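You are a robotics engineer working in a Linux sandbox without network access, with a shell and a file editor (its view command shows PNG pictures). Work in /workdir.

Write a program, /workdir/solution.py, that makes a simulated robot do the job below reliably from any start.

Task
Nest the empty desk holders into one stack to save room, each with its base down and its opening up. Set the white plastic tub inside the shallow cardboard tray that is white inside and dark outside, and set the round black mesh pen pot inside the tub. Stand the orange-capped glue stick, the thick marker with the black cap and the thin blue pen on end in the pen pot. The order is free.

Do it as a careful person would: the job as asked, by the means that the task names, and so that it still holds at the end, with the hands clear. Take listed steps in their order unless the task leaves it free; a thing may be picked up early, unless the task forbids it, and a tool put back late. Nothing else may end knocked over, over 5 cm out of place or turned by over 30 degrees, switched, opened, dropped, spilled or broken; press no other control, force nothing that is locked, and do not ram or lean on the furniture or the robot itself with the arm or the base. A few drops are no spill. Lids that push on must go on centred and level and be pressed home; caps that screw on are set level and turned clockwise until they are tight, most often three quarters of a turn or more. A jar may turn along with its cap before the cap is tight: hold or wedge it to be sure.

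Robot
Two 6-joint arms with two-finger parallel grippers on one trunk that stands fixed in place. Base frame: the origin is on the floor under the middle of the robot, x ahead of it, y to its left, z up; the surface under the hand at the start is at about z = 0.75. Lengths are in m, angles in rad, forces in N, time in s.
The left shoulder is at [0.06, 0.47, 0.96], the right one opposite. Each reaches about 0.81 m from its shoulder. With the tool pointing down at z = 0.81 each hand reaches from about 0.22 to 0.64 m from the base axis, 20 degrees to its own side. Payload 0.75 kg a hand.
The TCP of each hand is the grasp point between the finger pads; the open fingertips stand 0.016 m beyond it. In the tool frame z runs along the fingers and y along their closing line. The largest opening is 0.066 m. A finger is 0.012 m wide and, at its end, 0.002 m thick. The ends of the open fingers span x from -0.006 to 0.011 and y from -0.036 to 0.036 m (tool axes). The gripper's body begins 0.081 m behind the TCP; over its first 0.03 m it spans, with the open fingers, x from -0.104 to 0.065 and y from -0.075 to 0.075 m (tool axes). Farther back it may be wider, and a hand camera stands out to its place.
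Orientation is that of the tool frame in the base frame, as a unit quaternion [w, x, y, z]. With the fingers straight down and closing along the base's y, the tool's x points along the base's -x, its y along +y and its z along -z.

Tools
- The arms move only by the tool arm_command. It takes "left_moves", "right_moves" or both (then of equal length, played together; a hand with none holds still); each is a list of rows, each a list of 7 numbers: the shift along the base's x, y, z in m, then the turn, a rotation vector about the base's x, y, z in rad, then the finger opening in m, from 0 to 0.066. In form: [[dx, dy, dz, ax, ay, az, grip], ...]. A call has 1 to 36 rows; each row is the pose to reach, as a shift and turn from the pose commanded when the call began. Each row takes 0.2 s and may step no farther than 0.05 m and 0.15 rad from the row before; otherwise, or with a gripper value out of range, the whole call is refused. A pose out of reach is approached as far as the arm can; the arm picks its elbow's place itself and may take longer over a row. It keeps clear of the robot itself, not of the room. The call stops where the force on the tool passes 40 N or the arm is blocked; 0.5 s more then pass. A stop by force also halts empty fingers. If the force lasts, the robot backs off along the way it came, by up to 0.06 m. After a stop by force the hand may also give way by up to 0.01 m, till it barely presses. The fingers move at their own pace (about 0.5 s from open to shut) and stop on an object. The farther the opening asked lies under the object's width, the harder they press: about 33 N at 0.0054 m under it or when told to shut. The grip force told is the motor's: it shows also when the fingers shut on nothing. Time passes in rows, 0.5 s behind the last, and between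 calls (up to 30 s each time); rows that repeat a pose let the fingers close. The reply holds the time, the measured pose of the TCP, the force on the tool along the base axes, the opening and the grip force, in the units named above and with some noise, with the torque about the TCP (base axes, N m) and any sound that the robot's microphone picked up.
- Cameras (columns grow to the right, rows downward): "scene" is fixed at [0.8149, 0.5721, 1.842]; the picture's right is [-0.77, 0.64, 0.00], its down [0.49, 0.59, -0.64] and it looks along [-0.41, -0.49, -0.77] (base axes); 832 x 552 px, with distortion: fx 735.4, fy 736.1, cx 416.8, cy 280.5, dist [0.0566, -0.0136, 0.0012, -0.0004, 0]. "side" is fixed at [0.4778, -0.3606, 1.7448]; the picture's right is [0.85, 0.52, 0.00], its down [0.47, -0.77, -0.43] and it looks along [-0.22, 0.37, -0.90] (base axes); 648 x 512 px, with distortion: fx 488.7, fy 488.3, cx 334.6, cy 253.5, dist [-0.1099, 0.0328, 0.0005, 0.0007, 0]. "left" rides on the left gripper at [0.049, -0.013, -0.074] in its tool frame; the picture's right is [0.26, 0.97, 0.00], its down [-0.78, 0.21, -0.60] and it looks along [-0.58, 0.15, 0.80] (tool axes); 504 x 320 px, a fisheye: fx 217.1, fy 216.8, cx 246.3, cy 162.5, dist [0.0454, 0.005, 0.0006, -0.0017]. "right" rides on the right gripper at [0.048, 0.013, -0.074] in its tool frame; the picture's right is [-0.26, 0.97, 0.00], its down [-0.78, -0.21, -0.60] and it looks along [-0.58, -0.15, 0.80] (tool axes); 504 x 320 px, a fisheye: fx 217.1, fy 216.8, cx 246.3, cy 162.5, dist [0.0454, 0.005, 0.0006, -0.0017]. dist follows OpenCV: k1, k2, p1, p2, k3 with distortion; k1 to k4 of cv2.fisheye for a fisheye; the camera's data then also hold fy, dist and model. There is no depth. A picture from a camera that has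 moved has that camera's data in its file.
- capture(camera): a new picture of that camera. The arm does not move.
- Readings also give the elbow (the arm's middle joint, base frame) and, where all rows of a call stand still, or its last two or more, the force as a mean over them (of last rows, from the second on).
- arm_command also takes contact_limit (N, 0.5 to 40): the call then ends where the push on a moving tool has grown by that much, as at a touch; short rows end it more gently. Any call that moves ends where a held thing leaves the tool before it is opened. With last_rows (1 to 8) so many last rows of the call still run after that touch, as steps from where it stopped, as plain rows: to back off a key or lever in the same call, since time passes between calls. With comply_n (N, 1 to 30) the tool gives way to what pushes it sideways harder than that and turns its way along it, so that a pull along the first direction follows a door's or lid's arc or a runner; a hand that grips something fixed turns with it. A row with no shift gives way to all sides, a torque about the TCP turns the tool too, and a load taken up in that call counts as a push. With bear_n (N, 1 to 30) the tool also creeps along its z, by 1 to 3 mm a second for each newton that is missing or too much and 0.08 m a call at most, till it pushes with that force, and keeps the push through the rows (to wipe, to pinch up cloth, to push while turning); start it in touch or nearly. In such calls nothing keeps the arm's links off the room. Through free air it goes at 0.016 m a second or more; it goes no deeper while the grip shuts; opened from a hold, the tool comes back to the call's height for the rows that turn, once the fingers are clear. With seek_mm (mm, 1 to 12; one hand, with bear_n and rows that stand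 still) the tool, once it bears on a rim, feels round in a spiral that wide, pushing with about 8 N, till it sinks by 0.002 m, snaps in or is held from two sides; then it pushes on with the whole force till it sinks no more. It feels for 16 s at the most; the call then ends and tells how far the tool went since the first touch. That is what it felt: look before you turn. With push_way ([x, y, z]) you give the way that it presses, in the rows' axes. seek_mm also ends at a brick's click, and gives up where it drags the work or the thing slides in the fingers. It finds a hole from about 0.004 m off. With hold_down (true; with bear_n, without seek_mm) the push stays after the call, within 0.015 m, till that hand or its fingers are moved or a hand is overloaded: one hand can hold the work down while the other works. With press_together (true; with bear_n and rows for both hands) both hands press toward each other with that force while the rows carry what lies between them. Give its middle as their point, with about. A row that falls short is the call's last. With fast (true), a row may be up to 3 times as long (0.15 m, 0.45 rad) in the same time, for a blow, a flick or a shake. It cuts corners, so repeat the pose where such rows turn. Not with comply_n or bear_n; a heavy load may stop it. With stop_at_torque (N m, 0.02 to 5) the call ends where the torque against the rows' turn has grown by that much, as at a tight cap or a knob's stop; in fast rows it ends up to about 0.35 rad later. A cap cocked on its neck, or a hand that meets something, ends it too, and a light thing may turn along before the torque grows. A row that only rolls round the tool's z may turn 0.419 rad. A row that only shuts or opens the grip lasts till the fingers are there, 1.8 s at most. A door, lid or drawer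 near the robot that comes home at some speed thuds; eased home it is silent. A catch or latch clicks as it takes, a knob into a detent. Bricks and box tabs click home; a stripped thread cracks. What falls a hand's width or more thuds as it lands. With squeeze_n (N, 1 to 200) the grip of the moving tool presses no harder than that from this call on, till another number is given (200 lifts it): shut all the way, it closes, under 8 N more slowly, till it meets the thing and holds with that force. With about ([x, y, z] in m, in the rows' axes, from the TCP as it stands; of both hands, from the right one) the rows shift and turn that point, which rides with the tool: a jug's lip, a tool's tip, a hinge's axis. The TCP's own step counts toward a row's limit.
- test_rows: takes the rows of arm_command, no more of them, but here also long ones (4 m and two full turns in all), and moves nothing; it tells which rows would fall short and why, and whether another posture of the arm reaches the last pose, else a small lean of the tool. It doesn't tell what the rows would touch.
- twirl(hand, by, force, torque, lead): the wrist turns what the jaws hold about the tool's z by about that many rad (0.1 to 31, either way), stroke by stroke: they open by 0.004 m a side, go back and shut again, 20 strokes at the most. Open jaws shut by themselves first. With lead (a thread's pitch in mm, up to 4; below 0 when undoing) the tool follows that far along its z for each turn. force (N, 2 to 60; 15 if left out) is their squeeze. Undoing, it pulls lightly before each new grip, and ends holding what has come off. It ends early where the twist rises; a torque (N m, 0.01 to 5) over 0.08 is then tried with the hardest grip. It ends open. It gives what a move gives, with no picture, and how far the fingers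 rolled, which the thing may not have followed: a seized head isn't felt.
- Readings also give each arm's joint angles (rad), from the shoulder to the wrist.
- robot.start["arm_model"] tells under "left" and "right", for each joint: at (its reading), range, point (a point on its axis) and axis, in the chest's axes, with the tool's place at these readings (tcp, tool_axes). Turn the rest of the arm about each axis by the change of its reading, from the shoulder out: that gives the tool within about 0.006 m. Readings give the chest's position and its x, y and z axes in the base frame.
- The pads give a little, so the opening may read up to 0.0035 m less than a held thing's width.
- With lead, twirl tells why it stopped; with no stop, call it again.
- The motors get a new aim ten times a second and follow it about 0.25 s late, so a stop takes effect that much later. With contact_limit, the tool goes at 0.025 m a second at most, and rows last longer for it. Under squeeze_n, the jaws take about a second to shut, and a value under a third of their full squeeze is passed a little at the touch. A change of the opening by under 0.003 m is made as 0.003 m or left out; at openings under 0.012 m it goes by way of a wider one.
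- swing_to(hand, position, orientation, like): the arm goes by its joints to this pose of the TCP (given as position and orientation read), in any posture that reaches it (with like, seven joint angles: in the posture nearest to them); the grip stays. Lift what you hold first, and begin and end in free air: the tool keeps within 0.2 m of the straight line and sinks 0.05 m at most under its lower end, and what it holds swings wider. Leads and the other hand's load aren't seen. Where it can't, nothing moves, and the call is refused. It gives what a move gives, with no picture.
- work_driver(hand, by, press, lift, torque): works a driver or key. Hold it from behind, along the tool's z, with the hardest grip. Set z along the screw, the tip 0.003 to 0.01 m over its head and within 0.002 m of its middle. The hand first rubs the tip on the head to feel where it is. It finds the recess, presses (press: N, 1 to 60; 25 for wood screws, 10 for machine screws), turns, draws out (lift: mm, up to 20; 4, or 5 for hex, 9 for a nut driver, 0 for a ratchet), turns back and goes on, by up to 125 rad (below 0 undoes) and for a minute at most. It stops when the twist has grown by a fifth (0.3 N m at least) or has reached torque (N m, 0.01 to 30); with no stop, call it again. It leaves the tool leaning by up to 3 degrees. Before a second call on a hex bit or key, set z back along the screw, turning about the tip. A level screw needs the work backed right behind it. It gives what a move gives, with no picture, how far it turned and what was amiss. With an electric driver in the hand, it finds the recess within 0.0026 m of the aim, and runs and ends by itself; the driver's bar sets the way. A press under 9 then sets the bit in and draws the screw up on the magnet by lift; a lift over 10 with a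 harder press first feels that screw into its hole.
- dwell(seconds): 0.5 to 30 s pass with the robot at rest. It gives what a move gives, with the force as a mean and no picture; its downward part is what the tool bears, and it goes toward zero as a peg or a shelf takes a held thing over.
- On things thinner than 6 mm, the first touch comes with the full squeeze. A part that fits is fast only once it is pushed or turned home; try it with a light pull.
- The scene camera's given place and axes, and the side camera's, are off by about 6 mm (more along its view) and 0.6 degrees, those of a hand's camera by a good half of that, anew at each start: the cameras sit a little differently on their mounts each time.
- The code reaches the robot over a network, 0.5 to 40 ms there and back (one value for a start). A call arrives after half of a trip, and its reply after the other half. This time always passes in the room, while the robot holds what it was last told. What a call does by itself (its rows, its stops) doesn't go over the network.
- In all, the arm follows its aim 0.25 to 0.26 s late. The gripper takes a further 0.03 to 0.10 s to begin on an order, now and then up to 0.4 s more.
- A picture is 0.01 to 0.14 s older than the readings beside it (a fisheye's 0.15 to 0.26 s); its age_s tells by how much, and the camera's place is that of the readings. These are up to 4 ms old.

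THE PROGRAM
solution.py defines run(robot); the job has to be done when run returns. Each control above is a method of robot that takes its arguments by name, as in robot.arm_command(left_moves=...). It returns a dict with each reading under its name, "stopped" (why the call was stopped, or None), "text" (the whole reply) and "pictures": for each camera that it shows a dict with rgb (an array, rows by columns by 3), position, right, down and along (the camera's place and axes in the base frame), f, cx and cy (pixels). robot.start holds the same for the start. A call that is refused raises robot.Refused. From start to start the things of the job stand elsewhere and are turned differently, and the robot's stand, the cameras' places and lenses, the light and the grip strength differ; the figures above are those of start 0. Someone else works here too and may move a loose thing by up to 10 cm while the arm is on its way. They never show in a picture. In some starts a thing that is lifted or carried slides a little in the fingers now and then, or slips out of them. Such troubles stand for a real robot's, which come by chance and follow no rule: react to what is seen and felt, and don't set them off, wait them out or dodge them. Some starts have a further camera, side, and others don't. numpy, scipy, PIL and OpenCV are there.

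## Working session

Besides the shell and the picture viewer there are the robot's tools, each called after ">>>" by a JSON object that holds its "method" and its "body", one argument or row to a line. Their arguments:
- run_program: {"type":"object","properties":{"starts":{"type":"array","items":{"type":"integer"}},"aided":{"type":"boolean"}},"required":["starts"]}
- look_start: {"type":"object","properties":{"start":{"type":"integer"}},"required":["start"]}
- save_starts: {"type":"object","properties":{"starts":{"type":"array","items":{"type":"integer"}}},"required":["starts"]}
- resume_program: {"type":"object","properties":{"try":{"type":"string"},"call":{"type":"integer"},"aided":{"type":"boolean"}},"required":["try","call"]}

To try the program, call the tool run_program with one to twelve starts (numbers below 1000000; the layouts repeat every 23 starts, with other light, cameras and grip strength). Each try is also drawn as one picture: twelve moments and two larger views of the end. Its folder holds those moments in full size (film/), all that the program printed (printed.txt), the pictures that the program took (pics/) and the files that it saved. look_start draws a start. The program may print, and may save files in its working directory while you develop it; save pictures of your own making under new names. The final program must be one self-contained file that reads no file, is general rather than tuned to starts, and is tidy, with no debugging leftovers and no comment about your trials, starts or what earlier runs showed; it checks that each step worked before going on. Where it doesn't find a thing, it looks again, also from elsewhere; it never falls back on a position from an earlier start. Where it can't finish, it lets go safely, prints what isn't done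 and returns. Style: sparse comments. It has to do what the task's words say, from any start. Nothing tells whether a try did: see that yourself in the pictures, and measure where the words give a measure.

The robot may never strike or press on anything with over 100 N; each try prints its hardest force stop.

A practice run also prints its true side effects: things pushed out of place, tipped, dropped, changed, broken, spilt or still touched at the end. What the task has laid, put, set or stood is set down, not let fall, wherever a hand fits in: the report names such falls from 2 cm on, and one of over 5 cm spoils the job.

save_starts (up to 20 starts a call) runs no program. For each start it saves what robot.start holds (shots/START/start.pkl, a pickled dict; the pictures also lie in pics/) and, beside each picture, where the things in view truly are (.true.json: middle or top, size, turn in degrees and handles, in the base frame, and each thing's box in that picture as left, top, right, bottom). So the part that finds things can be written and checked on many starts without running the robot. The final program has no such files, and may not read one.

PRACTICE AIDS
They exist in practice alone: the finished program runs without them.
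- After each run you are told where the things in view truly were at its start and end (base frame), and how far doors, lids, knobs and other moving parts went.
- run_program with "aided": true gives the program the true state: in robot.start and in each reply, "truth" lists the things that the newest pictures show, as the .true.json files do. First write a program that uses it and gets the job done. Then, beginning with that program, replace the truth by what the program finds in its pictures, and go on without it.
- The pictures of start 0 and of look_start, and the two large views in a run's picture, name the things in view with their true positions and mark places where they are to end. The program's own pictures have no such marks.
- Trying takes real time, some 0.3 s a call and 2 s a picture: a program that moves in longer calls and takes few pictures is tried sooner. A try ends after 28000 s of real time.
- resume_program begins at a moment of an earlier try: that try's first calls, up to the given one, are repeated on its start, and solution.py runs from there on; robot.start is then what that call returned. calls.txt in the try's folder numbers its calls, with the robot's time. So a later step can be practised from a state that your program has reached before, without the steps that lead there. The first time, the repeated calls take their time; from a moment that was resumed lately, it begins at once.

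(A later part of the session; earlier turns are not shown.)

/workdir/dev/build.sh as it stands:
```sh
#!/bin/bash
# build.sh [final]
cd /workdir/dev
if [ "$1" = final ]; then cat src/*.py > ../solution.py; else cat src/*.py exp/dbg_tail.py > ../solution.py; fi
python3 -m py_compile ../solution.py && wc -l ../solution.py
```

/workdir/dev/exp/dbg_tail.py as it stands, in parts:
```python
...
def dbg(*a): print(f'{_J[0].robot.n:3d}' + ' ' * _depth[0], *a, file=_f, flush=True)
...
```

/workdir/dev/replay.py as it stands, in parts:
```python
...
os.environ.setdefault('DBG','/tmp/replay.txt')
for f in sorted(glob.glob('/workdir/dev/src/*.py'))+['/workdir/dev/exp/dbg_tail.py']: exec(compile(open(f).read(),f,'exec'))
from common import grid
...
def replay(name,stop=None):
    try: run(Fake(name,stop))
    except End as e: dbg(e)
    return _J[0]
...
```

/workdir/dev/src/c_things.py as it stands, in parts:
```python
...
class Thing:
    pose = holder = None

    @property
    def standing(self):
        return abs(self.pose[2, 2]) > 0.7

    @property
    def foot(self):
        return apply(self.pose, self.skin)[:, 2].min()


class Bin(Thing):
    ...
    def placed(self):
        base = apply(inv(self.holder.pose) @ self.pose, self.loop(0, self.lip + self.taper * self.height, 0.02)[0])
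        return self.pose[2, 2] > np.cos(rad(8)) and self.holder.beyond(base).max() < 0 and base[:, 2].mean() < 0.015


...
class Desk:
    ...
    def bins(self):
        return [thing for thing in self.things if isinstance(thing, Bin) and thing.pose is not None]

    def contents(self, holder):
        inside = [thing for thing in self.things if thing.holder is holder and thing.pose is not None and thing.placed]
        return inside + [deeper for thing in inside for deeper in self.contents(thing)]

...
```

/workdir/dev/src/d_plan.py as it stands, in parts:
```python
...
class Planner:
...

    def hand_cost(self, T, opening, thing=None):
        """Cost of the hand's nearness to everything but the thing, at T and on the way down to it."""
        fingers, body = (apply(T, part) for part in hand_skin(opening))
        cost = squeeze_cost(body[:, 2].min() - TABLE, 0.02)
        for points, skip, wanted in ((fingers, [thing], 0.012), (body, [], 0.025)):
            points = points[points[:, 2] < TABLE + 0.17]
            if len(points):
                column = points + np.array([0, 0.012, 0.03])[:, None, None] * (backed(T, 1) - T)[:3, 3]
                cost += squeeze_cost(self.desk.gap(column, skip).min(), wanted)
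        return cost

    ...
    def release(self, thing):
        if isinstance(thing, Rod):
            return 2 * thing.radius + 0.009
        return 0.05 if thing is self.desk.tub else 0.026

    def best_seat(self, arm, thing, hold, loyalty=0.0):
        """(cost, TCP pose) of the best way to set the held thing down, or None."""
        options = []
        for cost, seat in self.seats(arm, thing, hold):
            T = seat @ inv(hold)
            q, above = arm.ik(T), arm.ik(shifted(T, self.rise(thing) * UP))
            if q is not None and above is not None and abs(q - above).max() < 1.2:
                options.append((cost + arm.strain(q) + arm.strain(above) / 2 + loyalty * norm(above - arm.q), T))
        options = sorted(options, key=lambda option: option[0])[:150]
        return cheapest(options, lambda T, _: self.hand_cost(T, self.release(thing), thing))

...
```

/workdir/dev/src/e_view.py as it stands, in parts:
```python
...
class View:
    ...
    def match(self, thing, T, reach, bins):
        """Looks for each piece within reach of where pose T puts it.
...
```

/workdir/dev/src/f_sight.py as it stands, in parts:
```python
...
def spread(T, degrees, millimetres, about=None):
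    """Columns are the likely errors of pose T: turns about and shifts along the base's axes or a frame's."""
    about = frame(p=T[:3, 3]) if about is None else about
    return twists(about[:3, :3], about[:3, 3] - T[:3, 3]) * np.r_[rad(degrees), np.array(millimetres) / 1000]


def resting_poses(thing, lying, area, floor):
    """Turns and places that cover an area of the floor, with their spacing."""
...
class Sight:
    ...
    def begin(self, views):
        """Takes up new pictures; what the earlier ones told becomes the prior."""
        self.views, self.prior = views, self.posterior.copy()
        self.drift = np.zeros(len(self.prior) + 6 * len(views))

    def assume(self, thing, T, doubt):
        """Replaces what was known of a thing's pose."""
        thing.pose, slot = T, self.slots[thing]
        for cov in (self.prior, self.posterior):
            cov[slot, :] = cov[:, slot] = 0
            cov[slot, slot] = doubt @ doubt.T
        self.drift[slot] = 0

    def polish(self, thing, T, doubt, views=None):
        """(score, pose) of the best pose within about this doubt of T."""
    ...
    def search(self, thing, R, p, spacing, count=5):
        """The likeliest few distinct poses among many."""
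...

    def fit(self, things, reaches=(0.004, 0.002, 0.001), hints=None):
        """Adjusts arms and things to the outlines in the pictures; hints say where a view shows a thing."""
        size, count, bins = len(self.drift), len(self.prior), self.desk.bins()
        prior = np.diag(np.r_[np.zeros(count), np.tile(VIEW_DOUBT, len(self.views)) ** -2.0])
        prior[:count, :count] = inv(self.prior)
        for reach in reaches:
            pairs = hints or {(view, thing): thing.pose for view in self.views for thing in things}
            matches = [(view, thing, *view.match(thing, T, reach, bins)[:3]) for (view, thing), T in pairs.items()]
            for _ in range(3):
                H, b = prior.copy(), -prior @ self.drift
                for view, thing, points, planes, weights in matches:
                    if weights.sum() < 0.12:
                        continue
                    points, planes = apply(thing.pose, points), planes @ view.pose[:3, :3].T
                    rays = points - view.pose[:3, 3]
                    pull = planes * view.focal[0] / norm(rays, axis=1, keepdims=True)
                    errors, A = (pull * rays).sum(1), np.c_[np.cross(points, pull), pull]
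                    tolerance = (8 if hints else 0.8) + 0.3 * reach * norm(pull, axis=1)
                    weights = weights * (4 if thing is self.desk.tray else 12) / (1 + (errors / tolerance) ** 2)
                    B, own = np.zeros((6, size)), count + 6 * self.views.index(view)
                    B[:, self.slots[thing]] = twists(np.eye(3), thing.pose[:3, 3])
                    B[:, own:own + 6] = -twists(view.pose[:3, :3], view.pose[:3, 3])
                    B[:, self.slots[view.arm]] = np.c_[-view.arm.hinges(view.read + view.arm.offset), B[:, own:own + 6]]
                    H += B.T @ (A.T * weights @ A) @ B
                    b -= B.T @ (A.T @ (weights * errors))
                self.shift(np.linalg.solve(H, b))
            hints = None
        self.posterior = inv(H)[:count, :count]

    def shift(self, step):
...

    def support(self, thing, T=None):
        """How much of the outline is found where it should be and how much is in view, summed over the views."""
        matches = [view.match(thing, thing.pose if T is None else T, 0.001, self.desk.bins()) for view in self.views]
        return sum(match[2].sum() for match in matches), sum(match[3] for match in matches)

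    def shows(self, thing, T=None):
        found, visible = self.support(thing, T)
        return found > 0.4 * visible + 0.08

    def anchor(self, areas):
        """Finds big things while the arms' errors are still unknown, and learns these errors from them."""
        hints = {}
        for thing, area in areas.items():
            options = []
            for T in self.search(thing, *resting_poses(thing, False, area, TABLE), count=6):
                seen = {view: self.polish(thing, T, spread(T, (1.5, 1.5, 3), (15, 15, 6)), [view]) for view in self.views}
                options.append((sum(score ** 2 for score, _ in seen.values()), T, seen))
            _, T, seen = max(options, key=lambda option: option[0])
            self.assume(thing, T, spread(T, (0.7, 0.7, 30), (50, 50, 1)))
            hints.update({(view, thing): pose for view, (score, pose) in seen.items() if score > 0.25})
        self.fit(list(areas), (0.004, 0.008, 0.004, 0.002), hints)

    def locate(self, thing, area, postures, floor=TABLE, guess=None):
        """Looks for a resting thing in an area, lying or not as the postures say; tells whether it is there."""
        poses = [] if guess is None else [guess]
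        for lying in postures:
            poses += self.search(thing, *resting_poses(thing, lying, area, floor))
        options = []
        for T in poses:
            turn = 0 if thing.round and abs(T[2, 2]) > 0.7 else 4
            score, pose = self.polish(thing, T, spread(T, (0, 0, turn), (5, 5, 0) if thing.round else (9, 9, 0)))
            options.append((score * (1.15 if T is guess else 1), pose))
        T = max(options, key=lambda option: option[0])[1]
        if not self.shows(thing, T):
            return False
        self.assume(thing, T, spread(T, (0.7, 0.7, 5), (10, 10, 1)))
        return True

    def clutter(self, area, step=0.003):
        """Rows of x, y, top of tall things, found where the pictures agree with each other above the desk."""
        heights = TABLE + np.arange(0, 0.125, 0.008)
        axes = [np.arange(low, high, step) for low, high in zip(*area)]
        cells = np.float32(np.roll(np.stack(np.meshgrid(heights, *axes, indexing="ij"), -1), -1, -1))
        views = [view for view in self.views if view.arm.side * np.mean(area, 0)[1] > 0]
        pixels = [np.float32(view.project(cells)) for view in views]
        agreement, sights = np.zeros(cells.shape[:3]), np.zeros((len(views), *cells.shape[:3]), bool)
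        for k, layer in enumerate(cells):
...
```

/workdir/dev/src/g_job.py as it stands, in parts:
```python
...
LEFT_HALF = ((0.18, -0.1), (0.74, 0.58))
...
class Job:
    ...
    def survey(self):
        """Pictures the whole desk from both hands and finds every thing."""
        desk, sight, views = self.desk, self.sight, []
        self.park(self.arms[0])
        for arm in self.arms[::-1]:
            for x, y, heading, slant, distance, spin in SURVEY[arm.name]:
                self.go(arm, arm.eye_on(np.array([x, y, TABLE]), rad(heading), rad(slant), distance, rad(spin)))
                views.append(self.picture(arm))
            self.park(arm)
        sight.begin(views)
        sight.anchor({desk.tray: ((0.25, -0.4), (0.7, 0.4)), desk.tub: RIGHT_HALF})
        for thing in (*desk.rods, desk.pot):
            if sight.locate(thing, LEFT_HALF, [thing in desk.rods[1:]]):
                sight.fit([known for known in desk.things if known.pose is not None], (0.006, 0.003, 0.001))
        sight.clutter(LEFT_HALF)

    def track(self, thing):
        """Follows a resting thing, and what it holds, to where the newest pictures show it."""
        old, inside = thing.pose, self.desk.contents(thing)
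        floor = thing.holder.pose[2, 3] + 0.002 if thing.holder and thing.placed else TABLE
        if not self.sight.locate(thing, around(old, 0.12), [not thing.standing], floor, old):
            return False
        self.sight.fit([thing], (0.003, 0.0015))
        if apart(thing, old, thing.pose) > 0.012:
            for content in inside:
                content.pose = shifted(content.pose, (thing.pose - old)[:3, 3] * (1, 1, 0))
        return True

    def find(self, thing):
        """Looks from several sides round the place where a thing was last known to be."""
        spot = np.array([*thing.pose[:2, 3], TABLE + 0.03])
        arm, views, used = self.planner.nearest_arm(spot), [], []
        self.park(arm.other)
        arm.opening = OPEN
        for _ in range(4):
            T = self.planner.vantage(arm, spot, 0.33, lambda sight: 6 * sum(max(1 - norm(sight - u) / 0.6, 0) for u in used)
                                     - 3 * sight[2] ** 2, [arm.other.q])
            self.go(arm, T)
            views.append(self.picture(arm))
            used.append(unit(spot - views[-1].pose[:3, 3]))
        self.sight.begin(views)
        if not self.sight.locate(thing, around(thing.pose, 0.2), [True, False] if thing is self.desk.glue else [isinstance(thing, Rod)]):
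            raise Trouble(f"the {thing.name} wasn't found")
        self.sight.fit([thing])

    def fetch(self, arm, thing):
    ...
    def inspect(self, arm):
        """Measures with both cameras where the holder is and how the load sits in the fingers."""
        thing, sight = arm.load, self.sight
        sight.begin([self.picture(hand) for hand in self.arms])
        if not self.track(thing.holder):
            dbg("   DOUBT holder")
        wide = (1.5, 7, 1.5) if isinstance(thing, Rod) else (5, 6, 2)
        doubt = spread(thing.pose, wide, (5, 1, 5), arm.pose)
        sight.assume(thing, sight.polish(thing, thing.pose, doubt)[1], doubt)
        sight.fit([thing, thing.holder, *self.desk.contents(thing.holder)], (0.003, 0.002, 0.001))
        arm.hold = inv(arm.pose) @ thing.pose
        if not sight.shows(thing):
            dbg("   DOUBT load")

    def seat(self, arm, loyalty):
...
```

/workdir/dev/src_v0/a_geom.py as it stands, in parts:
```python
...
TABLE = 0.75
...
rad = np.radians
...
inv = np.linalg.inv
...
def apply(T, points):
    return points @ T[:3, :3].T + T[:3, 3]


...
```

View /workdir/view/a.png

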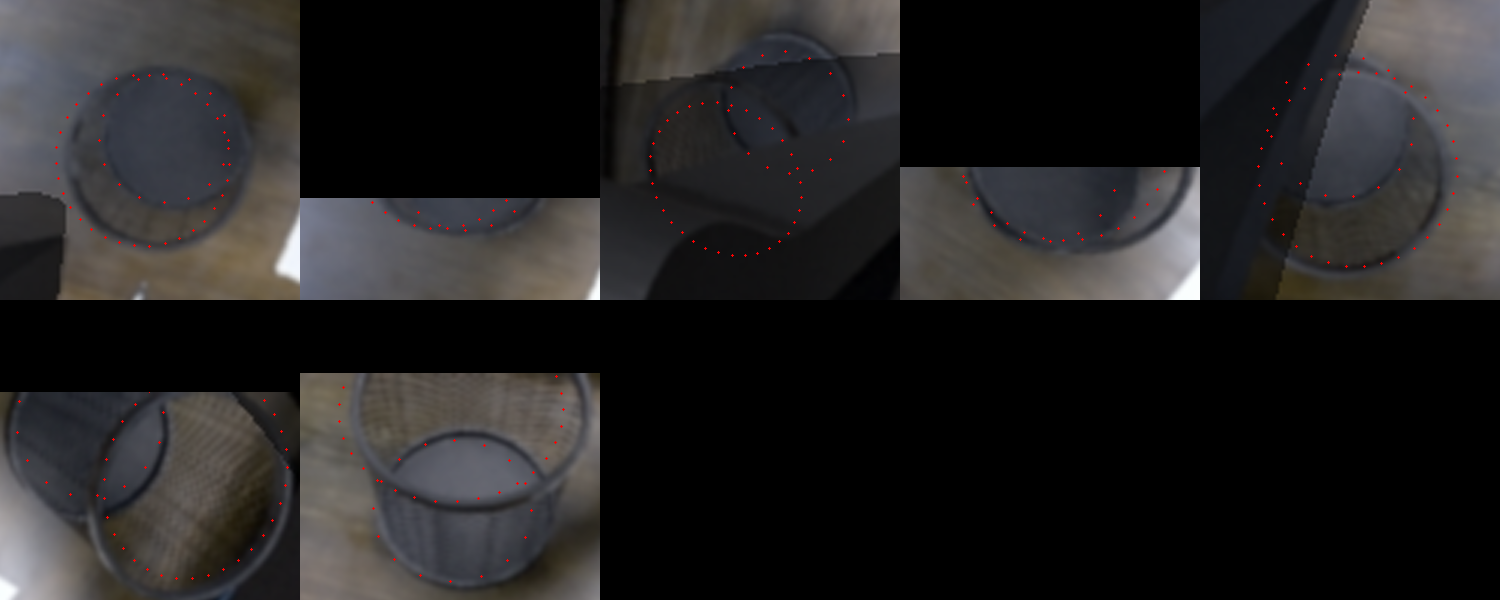

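```bash
cd /workdir/dev; python3 - <<'E'
def sub(p,*pairs):
    p='/workdir/dev/src/'+p; s=open(p).read()
    for a,b in zip(pairs[::2],pairs[1::2]):
        assert a in s,(p,a); s=s.replace(a,b)
    open(p,'w').write(s)
open('/workdir/dev/ed.py','w').write('''def sub(p,*pairs):
    p=p if p.startswith('/') else '/workdir/dev/src/'+p; s=open(p).read()
    for a,b in zip(pairs[::2],pairs[1::2]):
        assert s.count(a)==1,(p,s.count(a),a); s=s.replace(a,b)
    open(p,'w').write(s)
def between(p,a,b,new):
    """replace from a up to (not including) b"""
    p=p if p.startswith('/') else '/workdir/dev/src/'+p; s=open(p).read(); assert s.count(a)==1,(s.count(a),a); i=s.index(a); j=s.index(b,i+1) if b else len(s)
    open(p,'w').write(s[:i]+new+s[j:])
''')
from ed import *
sub('c_things.py','''    @property
    def foot(self):''','''    @property
    def placed(self):
        known = self.holder and self.pose is not None and self.holder.pose is not None
        return bool(known and self.sits(inv(self.holder.pose) @ self.pose))

    @property
    def foot(self):''',
'''    @property
    def placed(self):
        base = apply(inv(self.holder.pose) @ self.pose, self.loop''','''    def sits(self, T):
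        base = apply(T, self.loop''','return self.pose[2, 2] > np.cos(rad(8))','return T[2, 2] > np.cos(rad(8))',
'''    @property
    def placed(self):
        ends = apply(inv(self.holder.pose) @ self.pose, np''','''    def sits(self, T):
        ends = apply(T, np''',"if thing.holder is holder and thing.pose is not None and thing.placed]","if thing.holder is holder and thing.placed]")
sub('d_plan.py','''    def hand_cost(self, T, opening, thing=None):
        """Cost of the hand's nearness to everything but the thing, at T and on the way down to it."""''','''    def hand_cost(self, T, opening, thing=None, held=False):
        """Cost of the hand's nearness to all but what the fingers take, at T and on the way down to it."""''',
"(body, [], 0.025)","(body, [thing] * held, 0.025)","self.release(thing), thing))","self.release(thing), thing, True))")
sub('f_sight.py',"        self.views, self.prior = views, self.posterior.copy()","        self.views, self.seen, self.prior = views, [], self.posterior.copy()",
"def fit(self, things, reaches=(0.004, 0.002, 0.001), hints=None):","def fit(self, things, reaches, hints=None):",
'''        self.fit(list(areas), (0.004, 0.008, 0.004, 0.002), hints)
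''','''        self.fit(list(areas), (0.004, 0.008, 0.004, 0.002), hints)
        self.seen = [thing for thing in areas if self.evidence(thing) > 0]
''')
between('f_sight.py','    def support(self','    def anchor(','''    def support(self, thing):
        """How much of the outline is found where it should be and how much is in view, summed over the views."""
        matches = [view.match(thing, thing.pose, 0.001, self.desk.bins()) for view in self.views]
        return sum(match[2].sum() for match in matches), sum(match[3] for match in matches)

    def evidence(self, thing):
        found, visible = self.support(thing)
        return found - 0.4 * visible - 0.06

    def confirm(self, thing, options, reaches=(0.003, 0.002, 0.001)):
        """Fits each of the (pose, doubt) on trial and adopts the best, if the pictures bear it out."""
        others = [other for other in self.seen if other is not thing]
        pose, prior, posterior, drift = thing.pose, self.prior.copy(), self.posterior.copy(), self.drift.copy()
        best = 0, None
        for option in options:
            self.assume(thing, *option)
            self.fit(others + [thing], reaches)
            best = max(best, (self.evidence(thing) * (1 if best[1] else 1.15), option), key=lambda trial: trial[0])
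            self.shift(drift - self.drift)
            thing.pose, self.prior, self.posterior = pose, prior.copy(), posterior.copy()
        if best[1]:
            self.assume(thing, *best[1])
            self.seen = others + [thing]
            self.fit(self.seen, reaches)
        return bool(best[1])

''')
between('f_sight.py','    def locate(self','    def clutter(','''    def locate(self, thing, area, postures, floor=TABLE, guess=None):
        """Looks for a resting thing in an area, lying or not as the postures say; tells whether it is there."""
        poses = [T for lying in postures for T in self.search(thing, *resting_poses(thing, lying, area, floor))]
        scored = []
        for T in poses if guess is None else [guess] + poses:
            turn = 0 if thing.round and abs(T[2, 2]) > 0.7 else 4
            scored.append(self.polish(thing, T, spread(T, (0, 0, turn), (5, 5, 0) if thing.round else (9, 9, 0))))
        top = max(score for score, _ in scored)
        poses = [guess] * (guess is not None) + [T for score, T in sorted(scored, key=lambda s: -s[0])[:3] if score > top / 2]
        return self.confirm(thing, [(T, spread(T, (0.7, 0.7, 5), (10, 10, 1))) for T in poses], (0.005, 0.0025, 0.001))

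''')
sub('g_job.py','''            if sight.locate(thing, LEFT_HALF, [thing in desk.rods[1:]]):
                sight.fit([known for known in desk.things if known.pose is not None], (0.006, 0.003, 0.001))
''','''            sight.locate(thing, LEFT_HALF, [thing in desk.rods[1:]])
''','''        self.sight.fit([thing], (0.003, 0.0015))
''','','''        self.sight.fit([thing])
''','','floor = thing.holder.pose[2, 3] + 0.002 if thing.holder and thing.placed else TABLE','floor = thing.holder.pose[2, 3] + 0.002 if thing.placed else TABLE',
'''        sight.assume(thing, sight.polish(thing, thing.pose, doubt)[1], doubt)
        sight.fit([thing, thing.holder, *self.desk.contents(thing.holder)], (0.003, 0.002, 0.001))
        arm.hold = inv(arm.pose) @ thing.pose
        if not sight.shows(thing):
            dbg("   DOUBT load")
''','''        if sight.confirm(thing, [(T, doubt) for T in (thing.pose, sight.polish(thing, thing.pose, doubt)[1])]):
            arm.hold = inv(arm.pose) @ thing.pose
        else:
            dbg("   DOUBT load")
''','''        sight.assume(thing, sight.polish(thing, thing.pose, doubt)[1], doubt)
        sight.fit([thing, thing.holder], (0.003, 0.001))
        if not sight.shows(thing) or not thing.placed:
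''','''        self.track(thing.holder)
        if not sight.confirm(thing, [(T, doubt) for T in (thing.pose, sight.polish(thing, thing.pose, doubt)[1])]) or not thing.placed:
''')
E
python3 replay.py 009_start70; grep -v " go [lr] .* w6[56]" /tmp/replay.txt | cut -c1-160 | head -24; ./build.sh
```

```text
 32 survey 
      cardboard tray @[ 412 -127  773] lean 0 sup 5.83/6.13 err [ 3 -3  0] tilt 0 (old 24)
      white tub @[ 314 -397  800] lean 0 sup 2.90/3.08 err [1 0 0] tilt 0
      pen pot @[292 210 798] lean 1 sup 3.16/4.77 err [ 7 -2 -1] tilt 0
      glue stick @[508 134 799] lean 0 sup 5.41/6.83 err [ 6 -3  1] tilt 0
      marker @[570  48 760] lean 89 sup 6.96/7.41 err [ 4 -2  1] tilt 0
      blue pen @[451 198 755] lean 90 sup 8.90/9.35 err [ 6 -4  0] tilt 0
      clutter [[204, 263, 848], [204, 296, 808], [225, 275, 800], [331, 80, 808], [357, 77, 816], [510, 263, 832], [546, 386, 880], [617, -1, 832], [737, 332, 8
 32 fetch === white tub
 32  best_grasp 1.9 [ 310 -474  841] h88 t19 camhi 
 33  go r [ 309 -493  898] h88 t19 camhi e[ 2  0 -2] 0.5d w45.9 
 34  track True white tub @[ 312 -399  800] lean 0 sup 0.26/0.41 err [-1 -2  0] tilt 0 
 34  best_grasp 1.9 [ 309 -476  841] h88 t19 camhi 
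 35  slide r [ 308 -489  879] h88 t19 camhi e[-3  1 -3] 0.4d w45.9 
 36  slide r [ 309 -483  860] h88 t19 camhi e[-2  1 -1] 0.4d w45.9 
 37  slide r [ 309 -476  841] h88 t19 camhi e[-2  2 -1] 0.3d w45.9 
 38  track True white tub @[ 312 -398  800] lean 0 sup 0.24/0.34 err [-1 -1  0] tilt 0 
 40  slide r [ 307 -475  879] h88 t19 camlow e[-3  0  0] 0.3d w4.8 
 42  go r [ 360 -200  920] h82 t19 camlow e[ 2 13  0] 1.2d w4.8 
 44   track True cardboard tray @[ 410 -126  773] lean 0 sup 0.42/0.49 err [ 1 -2  0] tilt 0 
 44  inspect white tub @[ 375 -109  881] lean 1 sup 0.92/0.96 err [2 0 0] tilt 1 hold [-3 63 62] [0.0, 0.32, -0.95] 
 45  go r [ 360 -183  921] h82 t19 camhi e[ -2 -30  -3] 0.7d w4.8 
 47   track True cardboard tray @[ 410 -125  773] lean 0 sup 0.50/0.56 err [ 1 -1  0] tilt 0 
 47  inspect white tub @[ 370 -135  879] lean 0 sup 0.94/0.97 err [2 0 0] tilt 1 hold [-3 63 62] [0.0, 0.32, -0.95] 
1223 ../solution.py
```

>>> {"method": "run_program", "body": {
  "starts": [70,71,72,73],
  "aided": true
}}

```text
start 70: the program ran to its end; ended at 564 s after 283 calls; force stops 0; side effects: none; picture: runs/010_start70/film.png
truly, at the start (base frame, m): white tub middle [0.313, -0.397, 0.8], turned -2.0 degrees; cardboard tray top [0.417, -0.127, 0.751], turned -97.0 degrees; pen pot middle [0.285, 0.212, 0.799], turned -111.0 degrees; white tub top [0.313, -0.397, 0.753], turned -2.0 degrees; glue stick middle [0.502, 0.137, 0.798], turned 147.0 degrees; pen pot top [0.285, 0.212, 0.754], turned -111.0 degrees; marker pen middle [0.566, 0.05, 0.759], turned 0.0 degrees; pen middle [0.445, 0.202, 0.755], turned 172.0 degrees; rubber stamp middle [0.499, 0.266, 0.789], turned -107.0 degrees; loose job slip middle [0.322, 0.344, 0.751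], its own corners [[0.294, 0.402, 0.75], [0.278, 0.298, 0.75], [0.351, 0.287, 0.75], [0.367, 0.391, 0.75]], 100% lying open; ink pad middle [0.483, 0.377, 0.757], turned -95.0 degrees; slip pad middle [0.607, 0.152, 0.754], turned -92.0 degrees; cardboard tray middle [0.409, -0.124, 0.773], turned -97.0 degrees; ink pad lid middle [0.556, 0.371, 0.755], turned to 178.0 degrees (shut 0.0, open 178.0); loose order slip middle [0.628, 0.292, 0.75], its own corners [[0.597, 0.348, 0.75], [0.586, 0.244, 0.75], [0.66, 0.236, 0.75], [0.671, 0.341, 0.75]], 100% lying open
truly, at the end (base frame, m): white tub middle [0.358, -0.121, 0.802], turned -8.0 degrees; cardboard tray top [0.417, -0.127, 0.751], turned -97.0 degrees; pen pot middle [0.285, -0.132, 0.804], turned -25.0 degrees; white tub top [0.358, -0.121, 0.754], turned -8.0 degrees; glue stick middle [0.309, -0.129, 0.807], turned 84.0 degrees; pen pot top [0.285, -0.132, 0.759], turned -25.0 degrees; marker pen middle [0.566, 0.048, 0.759], turned -3.0 degrees; pen middle [0.45, 0.215, 0.754], turned 176.0 degrees; paper scrap middle [0.346, -0.56, 0.752], turned 172.0 degrees; paper scrap middle [0.321, -0.603, 0.752], turned 153.0 degrees; paper scrap middle [0.345, -0.599, 0.753], turned -178.0 degrees; paper scrap middle [0.338, -0.621, 0.751], turned -137.0 degrees; loose job slip middle [0.322, 0.344, 0.751], its own corners [[0.294, 0.402, 0.75], [0.278, 0.298, 0.75], [0.351, 0.287, 0.75], [0.367, 0.391, 0.75]], 100% lying open; stapler arm middle [0.495, -0.717, 0.79], turned to -0.0 degrees (shut 0.0, open 5.0); ink pad middle [0.483, 0.377, 0.757], turned -95.0 degrees; staple magazine middle [0.497, -0.701, 0.774], slid to 0.0 (shut 0.0, open 0.06)
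truly, parts that move: ink pad lid turns from 0 (shut) to 178 (open) degrees: 178 at the start, 178 to 178 on the way, 178 at the end; stapler arm turns from 0 (shut) to 5 (open) degrees: -0 at the start, -0 to -0 on the way, -0 at the end; staple magazine slides from 0 (shut) to 60 (open) mm: 0 at the start, 0 to 0 on the way, 0 at the end; staple carrier turns from 0 (shut) to 10 (open) degrees: -0 at the start, -0 to -0 on the way, -0 at the end; punch lever turns from 0 (shut) to 17 (open) degrees: -0 at the start, -0 to -0 on the way, -0 at the end; punch pins slides from 0 (shut) to 9 (open) mm: -0 at the start, -0 to -0 on the way, -0 at the end
the pen pot slipped out of the fingers
no free way for the left arm
the hand met something above the marker
the hand met something above the marker
the hand met something above the marker
the fingers missed the marker
the hand met something above the blue pen
the fingers missed the blue pen
the hand met something above the blue pen
the fingers missed the blue pen

start 71: the program ran to its end; ended at 407 s after 186 calls; force stops 0; side effects: none; picture: runs/010_start71/film.png
truly, at the start (base frame, m): white tub middle [0.406, -0.205, 0.8], turned 9.0 degrees; cardboard tray top [0.47, 0.054, 0.751], turned -83.0 degrees; pen pot middle [0.272, 0.239, 0.799], turned -36.0 degrees; white tub top [0.406, -0.205, 0.753], turned 9.0 degrees; glue stick middle [0.496, 0.313, 0.798], turned 89.0 degrees; pen pot top [0.272, 0.239, 0.754], turned -36.0 degrees; marker pen middle [0.534, 0.25, 0.759], turned -154.0 degrees; pen middle [0.403, 0.365, 0.755], turned 27.0 degrees; cardboard tray middle [0.461, 0.055, 0.773], turned -83.0 degrees; rubber stamp middle [0.458, 0.455, 0.789], turned -93.0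 degrees; loose job slip middle [0.266, 0.506, 0.751], its own corners [[0.225, 0.555, 0.75], [0.234, 0.451, 0.75], [0.307, 0.457, 0.75], [0.299, 0.561, 0.75]], 100% lying open; slip pad middle [0.589, 0.369, 0.754], turned -78.0 degrees; ink pad middle [0.416, 0.56, 0.757], turned -81.0 degrees; ink pad lid middle [0.489, 0.571, 0.755], turned to 178.0 degrees (shut 0.0, open 178.0); paper scrap middle [0.5, -0.368, 0.752], turned -174.0 degrees
truly, at the end (base frame, m): white tub middle [0.419, 0.051, 0.802], turned 7.0 degrees; cardboard tray top [0.47, 0.054, 0.751], turned -83.0 degrees; pen pot middle [0.417, 0.054, 0.804], turned -78.0 degrees; white tub top [0.419, 0.051, 0.754], turned 7.0 degrees; glue stick middle [0.405, 0.06, 0.807], turned 28.0 degrees; pen pot top [0.417, 0.054, 0.759], turned -78.0 degrees; marker pen middle [0.534, 0.249, 0.759], turned -157.0 degrees; pen middle [0.435, 0.073, 0.828], turned 38.0 degrees; loose job slip middle [0.266, 0.506, 0.751], its own corners [[0.225, 0.555, 0.75], [0.234, 0.451, 0.75], [0.307, 0.457, 0.75], [0.299, 0.561, 0.75]], 100% lying open; ink pad middle [0.416, 0.56, 0.757], turned -81.0 degrees; rubber stamp middle [0.458, 0.455, 0.789], turned -93.0 degrees; ink pad lid middle [0.489, 0.571, 0.755], turned to 178.0 degrees (shut 0.0, open 178.0); paper scrap middle [0.486, -0.416, 0.752], turned 167.0 degrees; paper scrap middle [0.507, -0.429, 0.751], turned -124.0 degrees; paper scrap middle [0.509, -0.406, 0.753], turned -164.0 degrees; paper scrap middle [0.5, -0.368, 0.752], turned -174.0 degrees
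truly, parts that move: ink pad lid turns from 0 (shut) to 178 (open) degrees: 178 at the start, 178 to 178 on the way, 178 at the end; staple magazine slides from 0 (shut) to 60 (open) mm: 0 at the start, 0 to 0 on the way, 0 at the end; stapler arm turns from 0 (shut) to 5 (open) degrees: -0 at the start, -0 to -0 on the way, -0 at the end; staple carrier turns from 0 (shut) to 10 (open) degrees: -0 at the start, -0 to -0 on the way, -0 at the end; punch lever turns from 0 (shut) to 17 (open) degrees: -0 at the start, -0 to -0 on the way, -0 at the end; punch pins slides from 0 (shut) to 9 (open) mm: -0 at the start, -0 to -0 on the way, -0 at the end
the fingers missed the marker
the hand met something above the marker
the hand met something above the marker
the fingers missed the marker

start 72: the program ran to its end; ended at 523 s after 252 calls; force stops 0; side effects: pen pot was dropped, not set down; pen pot was let fall 11 cm into its place; picture: runs/010_start72/film.png
truly, at the start (base frame, m): white tub middle [0.357, -0.268, 0.8], turned 176.0 degrees; cardboard tray top [0.459, -0.001, 0.751], turned -90.0 degrees; pen pot middle [0.272, 0.334, 0.799], turned -174.0 degrees; white tub top [0.357, -0.268, 0.753], turned 176.0 degrees; glue stick middle [0.559, 0.173, 0.798], turned 4.0 degrees; pen pot top [0.272, 0.334, 0.754], turned -174.0 degrees; marker pen middle [0.524, 0.274, 0.759], turned 76.0 degrees; pen middle [0.404, 0.325, 0.755], turned -140.0 degrees; rubber stamp middle [0.497, 0.399, 0.789], turned -100.0 degrees; cardboard tray middle [0.451, 0.002, 0.773], turned -90.0 degrees; loose job slip middle [0.313, 0.451, 0.751], its own corners [[0.278, 0.505, 0.75], [0.274, 0.4, 0.75], [0.347, 0.397, 0.75], [0.352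, 0.502, 0.75]], 100% lying open; ink pad middle [0.468, 0.508, 0.757], turned -88.0 degrees; slip pad middle [0.617, 0.298, 0.754], turned -85.0 degrees; ink pad lid middle [0.542, 0.51, 0.755], turned to 178.0 degrees (shut 0.0, open 178.0); loose order slip middle [0.623, 0.434, 0.75], its own corners [[0.585, 0.486, 0.75], [0.586, 0.381, 0.75], [0.66, 0.382, 0.75], [0.659, 0.487, 0.75]], 100% lying open
truly, at the end (base frame, m): white tub middle [0.396, -0.012, 0.802], turned 178.0 degrees; cardboard tray top [0.459, -0.001, 0.751], turned -90.0 degrees; pen pot middle [0.344, -0.03, 0.804], turned 84.0 degrees; white tub top [0.396, -0.012, 0.754], turned 178.0 degrees; glue stick middle [0.346, -0.033, 0.807], turned -12.0 degrees; pen pot top [0.344, -0.03, 0.759], turned 84.0 degrees; marker pen middle [0.324, -0.021, 0.826], turned -77.0 degrees; pen middle [0.361, -0.028, 0.82], turned -64.0 degrees; loose job slip middle [0.313, 0.451, 0.751], its own corners [[0.278, 0.505, 0.75], [0.274, 0.4, 0.75], [0.347, 0.397, 0.75], [0.352, 0.502, 0.75]], 100% lying open; paper scrap middle [0.417, -0.491, 0.752], turned 160.0 degrees; paper scrap middle [0.437, -0.506, 0.751], turned -131.0 degrees; paper scrap middle [0.441, -0.484, 0.753], turned -171.0 degrees; ink pad middle [0.468, 0.508, 0.757], turned -88.0 degrees; paper scrap middle [0.438, -0.445, 0.752], turned 178.0 degrees; rubber stamp middle [0.497, 0.399, 0.789], turned -100.0 degrees; ink pad lid middle [0.542, 0.51, 0.755], turned to 178.0 degrees (shut 0.0, open 178.0)
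truly, parts that move: ink pad lid turns from 0 (shut) to 178 (open) degrees: 178 at the start, 178 to 178 on the way, 178 at the end; stapler arm turns from 0 (shut) to 5 (open) degrees: -0 at the start, -0 to -0 on the way, -0 at the end; staple magazine slides from 0 (shut) to 60 (open) mm: 0 at the start, 0 to 0 on the way, 0 at the end; punch lever turns from 0 (shut) to 17 (open) degrees: -0 at the start, -0 to -0 on the way, -0 at the end; punch pins slides from 0 (shut) to 9 (open) mm: -0 at the start, -0 to -0 on the way, -0 at the end
the white tub isn't where it was
no free way for the left arm
the fingers missed the marker
the fingers missed the marker
the fingers missed the marker
the hand met something above the blue pen

start 73: the program ran to its end; ended at 361 s after 185 calls; force stops 0; side effects: pen pot was dropped, not set down; pen pot was let fall 10 cm into its place; picture: runs/010_start73/film.png
truly, at the start (base frame, m): white tub middle [0.501, -0.282, 0.8], turned -176.0 degrees; cardboard tray top [0.439, -0.006, 0.751], turned -93.0 degrees; pen pot middle [0.251, 0.3, 0.799], turned -60.0 degrees; white tub top [0.501, -0.282, 0.753], turned -176.0 degrees; glue stick middle [0.392, 0.234, 0.798], turned -90.0 degrees; pen pot top [0.251, 0.3, 0.754], turned -60.0 degrees; marker pen middle [0.586, 0.169, 0.759], turned 163.0 degrees; pen middle [0.422, 0.359, 0.755], turned 78.0 degrees; rubber stamp middle [0.496, 0.391, 0.789], turned -103.0 degrees; cardboard tray middle [0.431, -0.003, 0.773], turned -93.0 degrees; ink pad middle [0.472, 0.501, 0.757], turned -91.0 degrees; loose job slip middle [0.315, 0.455, 0.751], its own corners [[0.282, 0.511, 0.75], [0.273, 0.406, 0.75], [0.347, 0.4, 0.75], [0.356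, 0.504, 0.75]], 100% lying open; ink pad lid middle [0.547, 0.5, 0.755], turned to 178.0 degrees (shut 0.0, open 178.0); slip pad middle [0.611, 0.284, 0.754], turned -88.0 degrees; loose order slip middle [0.623, 0.423, 0.75], its own corners [[0.588, 0.477, 0.75], [0.584, 0.372, 0.75], [0.658, 0.369, 0.75], [0.662, 0.474, 0.75]], 100% lying open
truly, at the end (base frame, m): white tub middle [0.432, -0.008, 0.802], turned 178.0 degrees; pen pot middle [0.403, -0.003, 0.804], turned 13.0 degrees; white tub top [0.432, -0.008, 0.754], turned 178.0 degrees; glue stick middle [0.399, -0.011, 0.808], turned -82.0 degrees; pen pot top [0.403, -0.003, 0.759], turned 13.0 degrees; marker pen middle [0.635, 0.141, 0.759], turned 163.0 degrees; pen middle [0.415, -0.003, 0.819], turned -61.0 degrees; paper scrap middle [0.373, -0.491, 0.752], turned 157.0 degrees; paper scrap middle [0.391, -0.507, 0.751], turned -133.0 degrees; loose job slip middle [0.315, 0.455, 0.751], its own corners [[0.282, 0.511, 0.75], [0.273, 0.406, 0.75], [0.347, 0.4, 0.75], [0.356, 0.504, 0.75]], 100% lying open; paper scrap middle [0.397, -0.485, 0.753], turned -174.0 degrees; paper scrap middle [0.396, -0.446, 0.752], turned 176.0 degrees; ink pad middle [0.472, 0.501, 0.757], turned -91.0 degrees; rubber stamp middle [0.496, 0.391, 0.789], turned -103.0 degrees; stapler arm middle [0.554, -0.593, 0.79], turned to -0.0 degrees (shut 0.0, open 5.0); staple carrier middle [0.554, -0.594, 0.778], turned to -0.0 degrees (shut 0.0, open 10.0)
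truly, parts that move: ink pad lid turns from 0 (shut) to 178 (open) degrees: 178 at the start, 178 to 178 on the way, 178 at the end; stapler arm turns from 0 (shut) to 5 (open) degrees: -0 at the start, -0 to -0 on the way, -0 at the end; staple carrier turns from 0 (shut) to 10 (open) degrees: -0 at the start, -0 to -0 on the way, -0 at the end; staple magazine slides from 0 (shut) to 60 (open) mm: 0 at the start, 0 to 0 on the way, 0 at the end; punch lever turns from 0 (shut) to 17 (open) degrees: -0 at the start, -0 to -0 on the way, -0 at the end; punch pins slides from 0 (shut) to 9 (open) mm: -0 at the start, -0 to -0 on the way, -0 at the end
the hand met something above the marker
the hand met something above the marker
the hand met something above the marker
the hand met something above the marker
```

```bash
cd /workdir/runs; cat > ../dev/show.sh <<'E'
#!/bin/bash
# show.sh RUN from to
f=/workdir/runs/$1/dbg.txt; [ "$1" = r ] && f=/tmp/replay.txt
awk -v a=$2 -v b=$3 '{ if ($0 ~ /^ ?[ 0-9][0-9]+ / && substr($0,1,3)+0>0) n=substr($0,1,3)+0; if (n>=a && n<=b) print }' $f | sed 's/  */ /g;s/\[ /[/g;s/cardboard //;s/white //;s/pen pot/pot/;s/ stick//;s/blue //;s/ $//' | cut -c1-${4:-170}
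E
chmod +x ../dev/show.sh; ../dev/show.sh 010_start73 32 150
```

```text
 32 go l [300 520 1080] h0 t0 camlow e[0 -2 0] 0.4d w66.0
 32 survey
 tray @[426 -4 773] lean 0 sup 5.57/5.69 err [-5 -1 0] tilt 0
 tub @[494 -283 800] lean 1 sup 5.62/5.76 err [-7 -1 0] tilt 0
 pot @[251 300 799] lean 1 sup 3.34/4.99 err [0 0 0] tilt 0
 glue @[392 232 799] lean 0 sup 3.62/6.06 err [0 -2 1] tilt 0
 marker @[584 165 759] lean 90 sup 6.57/7.46 err [-2 -4 0] tilt 0
 pen @[421 357 754] lean 90 sup 5.59/8.40 err [-1 -2 -1] tilt 0
 clutter [[207, 427, 816], [231, 236, 880], [306, 155, 832], [299, 191, 848], [348, 152, 832], [384, 146, 824], [384, 176, 816], [483, -79, 840], [441, 173, 800], [498, 3
 32 fetch === tub
 32 best_grasp 0.2 [499 -360 841] h94 t18 camhi
 33 go r [500 -379 898] h94 t18 camhi e[1 0 1] 0.4d w45.9
 34 track True tub @[493 -285 800] lean 1 sup 0.31/0.43 err [-8 -3 0] tilt 0
 34 best_grasp 0.2 [498 -362 841] h94 t18 camhi
 35 slide r [499 -375 879] h94 t18 camhi e[1 0 1] 0.4d w45.9
 36 slide r [498 -368 860] h94 t18 camhi e[-1 0 -1] 0.3d w45.9
 37 slide r [498 -362 841] h94 t18 camhi e[-2 -1 -1] 0.6d w45.9 TOUCH
 38 track True tub @[489 -284 800] lean 0 sup 0.31/0.33 err [-12 -2 0] tilt 0
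 40 slide r [496 -363 879] h95 t19 camhi e[-1 0 -6] 1.2d w6.3
 41 go l [466 201 1049] h-97 t45 camlow e[2 2 0] 0.6d w66.0
 42 go r [424 -84 921] h88 t18 camhi e[2 -2 10] 1.1d w6.3
 44 track True tray @[427 -3 773] lean 0 sup 0.38/0.47 err [-4 0 0] tilt 0
 44 inspect tub @[436 -7 892] lean 1 sup 0.75/0.88 err [-7 3 -1] tilt 1 hold [-4 64 63] [0.01, 0.32, -0.95]
 45 slide r [415 -83 915] h88 t19 camhi e[-2 0 -1] 0.7d w6.3
 46 slide r [415 -83 861] h88 t19 camhi e[-2 3 1] 0.5d w6.3
 47 slide r [415 -83 821] h88 t19 camhi e[0 2 19] 0.5d w6.3 TOUCH
 49 track True tray @[425 -2 773] lean 0 sup 0.37/0.44 err [-6 1 0] tilt 0
 49 inspect tub @[426 -2 800] lean 1 sup 1.04/1.09 err [-6 1 -2] tilt 0 hold [-7 61 64] [0.01, 0.33, -0.94]
 51 slide r [410 -104 907] h91 t18 camhi e[-1 -1 -8] 1.0d w49.8
 53 track True tray @[424 -3 773] lean 0 sup 0.49/0.60 err [-7 0 0] tilt 0
 53 deliver
 tray @[424 -3 773] lean 0 sup 0.50/0.60 err [-7 0 0] tilt 0
 tub @[426 -2 800] lean 1 sup 1.26/1.42 err [-6 1 -2] tilt 0
 53 fetch === pot
 53 best_grasp 0.9 [278 328 838] h-45 t11 camlow
 54 go l [278 328 898] h-45 t11 camlow e[-2 0 4] 0.7d w45.9
 55 track True pot @[248 303 799] lean 0 sup 0.44/0.82 err [-3 3 0] tilt 0
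 55 best_grasp 0.9 [276 330 838] h-46 t12 camlow
 56 slide l [276 330 878] h-46 t12 camlow e[0 0 0] 0.7d w45.9
 57 slide l [276 330 858] h-46 t12 camlow e[0 1 0] 0.2d w45.9
 58 slide l [276 330 838] h-46 t12 camlow e[-1 0 0] 0.6d w45.9
 59 track True pot @[248 301 798] lean 0 sup 0.49/0.70 err [-3 1 -1] tilt 0
 61 slide l [275 340 877] h-47 t12 camlow e[-1 2 1] 0.7d w3.0
 62 go r [388 -127 991] h85 t45 camlow e[0 0 3] 1.0d w66.0
 63 go l [386 39 961] h-5 t12 camlow e[-2 0 2] 0.4d w3.0
 65 track True tub @[427 -3 800] lean 1 sup 0.77/0.88 err [-5 0 -2] tilt 0
 65 inspect pot @[383 -2 926] lean 3 sup 0.53/1.00 err [-5 -1 0] tilt 5 hold [7 -39 35] [-0.18, 0.03, -0.98]
 66 slide l [391 35 950] h7 t11 camlow e[1 2 -1] 0.4d w3.0
 67 slide l [391 35 858] h7 t11 camlow e[1 2 89] 0.9d w3.0 TOUCH
 67 DOUBT early touch
 68 slide l [391 35 818] h7 t11 camlow e[1 4 128] 1.6d w3.0 TOUCH
 70 track True tub @[428 -3 800] lean 1 sup 0.78/0.91 err [-4 0 -2] tilt 0
 70 inspect pot @[390 2 908] lean 0 sup 0.69/1.19 err [-4 -1 -1] tilt 2 hold [6 -39 35] [-0.17, 0.05, -0.98]
 70 DOUBT not placed
 72 slide l [392 35 1020] h14 t10 camlow e[-1 -1 -3] 0.8d w25.7
 74 track True tub @[429 -9 800] lean 0 sup 1.09/1.19 err [-3 -1 -2] tilt 0
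 74 DOUBT after
 74 deliver
 tray @[424 -3 773] lean 0 sup 0.54/0.61 err [-7 0 0] tilt 0
 tub @[429 -9 800] lean 0 sup 1.09/1.19 err [-3 -1 -2] tilt 0
 74 fetch === glue
 74 best_grasp 1.0 [392 232 842] h-67 t24 camlow
 75 go l [392 232 902] h-67 t24 camlow e[1 -1 -9] 0.8d w55.8
 76 track True glue @[389 233 799] lean 0 sup 0.70/1.00 err [-3 -1 1] tilt 0
 76 best_grasp 1.0 [390 233 842] h-67 t24 camlow
 77 slide l [390 233 882] h-67 t24 camlow e[-2 2 -9] 1.1d w55.8
 78 slide l [390 233 862] h-67 t24 camlow e[-1 1 -9] 1.0d w55.8
 79 slide l [390 233 842] h-67 t24 camlow e[-2 1 -9] 1.1d w55.8
 80 track True glue @[389 233 799] lean 0 sup 0.56/1.00 err [-3 -1 1] tilt 0
 82 slide l [387 233 873] h-69 t23 camlow e[-3 4 -12] 1.8d w23.4
 83 go r [297 -135 1061] h56 t45 camlow e[4 0 -4] 0.5d w66.0
 84 go l [379 14 1065] h-55 t23 camlow e[1 0 4] 0.5d w23.4
 86 track True pot @[400 -6 799] lean 0 sup 1.18/1.52 err [-3 -2 -5] tilt 0
 86 inspect glue @[383 11 1031] lean 1 sup 0.64/1.08 err [-3 -1 -3] tilt 3 hold [12 1 36] [-0.42, -0.01, -0.91]
 87 go l [403 -17 960] h-70 t25 camlow e[3 1 -1] 0.2d w23.4
 89 track True pot @[399 -7 800] lean 0 sup 1.05/1.46 err [-4 -3 -4] tilt 0
 89 inspect glue @[408 -20 921] lean 2 sup 0.55/1.08 err [-4 -2 -4] tilt 2 hold [11 1 36] [-0.38, -0.0, -0.93]
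 90 slide l [403 -18 950] h-70 t22 camlow e[0 0 2] 0.5d w23.4
 91 slide l [403 -18 860] h-70 t22 camlow e[-1 1 88] 0.5d w23.4 TOUCH
 91 DOUBT early touch
 92 slide l [403 -18 820] h-70 t22 camlow e[-2 2 129] 0.9d w23.4 TOUCH
 94 track True pot @[399 -6 800] lean 0 sup 1.06/1.56 err [-4 -2 -4] tilt 0
 94 inspect glue @[402 -17 911] lean 2 sup 0.53/1.00 err [-5 -1 -3] tilt 3 hold [12 1 35] [-0.4, -0.02, -0.92]
 94 DOUBT not placed
 96 slide l [402 -16 1018] h-70 t21 camlow e[1 -1 0] 0.4d w33.3
 98 track True pot @[400 -5 800] lean 1 sup 1.23/1.37 err [-3 -2 -4] tilt 0
 98 DOUBT after
 98 deliver
 tub @[430 -9 800] lean 0 sup 1.36/1.40 err [-2 -1 -2] tilt 0
 pot @[400 -5 800] lean 1 sup 1.23/1.37 err [-3 -2 -4] tilt 0
 98 fetch === marker
 98 best_grasp 8.4 [534 186 775] h-55 t27 camlow
 99 go l [539 203 832] h-55 t27 camlow e[0 -1 -1] 0.6d w39.3
100 track True marker @[583 164 759] lean 89 sup 0.93/1.00 err [-47 20 0] tilt 0
100 best_grasp 8.7 [533 185 775] h-56 t27 camlow
101 slide l [537 196 813] h-56 t27 camlow e[-2 -1 -4] 0.5d w39.3
102 slide l [535 191 794] h-56 t27 camlow e[-3 2 -2] 1.0d w39.3 TOUCH
102 TROUBLE fetch the hand met something above the marker
104 slide l [537 210 849] h-57 t26 camlow e[0 2 -3] 0.4d w39.3
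104 find marker
105 go r [300 -520 1080] h0 t0 camlow e[2 5 -8] 1.0d w66.0
106 go l [526 212 1020] h-30 t15 camlow e[1 2 9] 1.0d w66.0
108 go l [461 110 993] h30 t30 camlow e[0 -1 5] 0.4d w66.0
110 go l [549 345 952] h-75 t45 camlow e[0 0 -2] 0.4d w66.0
112 go l [409 225 952] h-15 t45 camlow e[1 0 -4] 0.3d w66.0
113 find marker @[631 136 758] lean 89 sup 3.34/4.00 err [-4 -5 -1] tilt 0
113 fetch === marker
113 best_grasp 13.1 [580 153 773] h-32 t29 camlow
114 go l [582 162 832] h-32 t29 camlow e[0 -2 6] 0.6d w39.9
115 track True marker @[630 136 758] lean 89 sup 0.92/1.00 err [-5 -5 -1] tilt 0
115 best_grasp 13.1 [580 153 773] h-33 t29 camlow
116 slide l [582 159 812] h-33 t29 camlow e[0 3 -3] 0.4d w39.9
117 slide l [581 156 793] h-33 t29 camlow e[0 5 9] 0.6d w39.9 TOUCH
117 TROUBLE fetch the hand met something above the marker
119 slide l [583 170 861] h-33 t29 camlow e[-2 1 -7] 0.7d w39.9
119 find marker
120 go r [300 -520 1080] h0 t0 camlow e[0 1 -4] 0.7d w66.0
121 go l [522 214 993] h-30 t30 camlow e[3 0 4] 0.4d w66.0
123 go l [597 316 952] h-75 t45 camlow e[1 4 3] 0.5d w66.0
125 go l [450 102 952] h15 t45 camlow e[0 1 -6] 0.7d w66.0
127 go l [499 115 993] h15 t30 camlow e[-1 2 5] 0.5d w66.0
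128 find marker @[631 136 758] lean 90 sup 3.44/4.00 err [-4 -5 -1] tilt 0
128 fetch === marker
128 best_grasp 13.0 [580 152 773] h-32 t29 camlow
129 go l [583 161 832] h-32 t29 camlow e[2 2 2] 0.5d w39.9
130 track True marker @[631 135 758] lean 89 sup 0.90/1.00 err [-4 -6 -1] tilt 0
130 best_grasp 12.9 [581 153 773] h-33 t29 camlow
131 slide l [583 159 812] h-33 t29 camlow e[1 0 0] 0.5d w39.9
132 slide l [582 156 793] h-33 t29 camlow e[0 2 13] 0.3d w39.9 TOUCH
132 TROUBLE fetch the hand met something above the marker
134 slide l [584 167 865] h-33 t29 camlow e[0 1 -5] 1.0d w39.9
134 find marker
135 go r [300 -520 1080] h0 t0 camlow e[0 0 -2] 0.5d w66.0
136 go l [523 214 993] h-30 t30 camlow e[4 1 4] 0.2d w66.0
138 go l [597 316 952] h-75 t45 camlow e[1 2 6] 0.7d w66.0
140 go l [450 102 952] h15 t45 camlow e[-1 2 -6] 0.3d w66.0
142 go l [499 114 993] h15 t30 camlow e[1 2 2] 0.5d w66.0
143 find marker @[631 135 758] lean 90 sup 3.46/4.00 err [-4 -6 -1] tilt 0
143 fetch === marker
143 best_grasp 13.0 [580 152 773] h-32 t29 camlow
144 go l [583 161 832] h-32 t29 camlow e[2 0 0] 0.3d w39.9
145 track True marker @[631 135 758] lean 89 sup 0.91/1.00 err [-4 -6 -1] tilt 0
145 best_grasp 12.9 [581 153 773] h-33 t29 camlow
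146 slide l [583 159 812] h-33 t29 camlow e[-1 2 -2] 0.8d w39.9
147 slide l [582 156 793] h-33 t29 camlow e[-2 0 6] 0.4d w39.9 TOUCH
147 TROUBLE fetch the hand met something above the marker
149 slide l [583 165 858] h-34 t29 camlow e[-2 1 -2] 0.5d w39.9
149 find marker
150 go r [300 -520 1080] h0 t0 camlow e[0 0 -2] 0.3d w66.0
```

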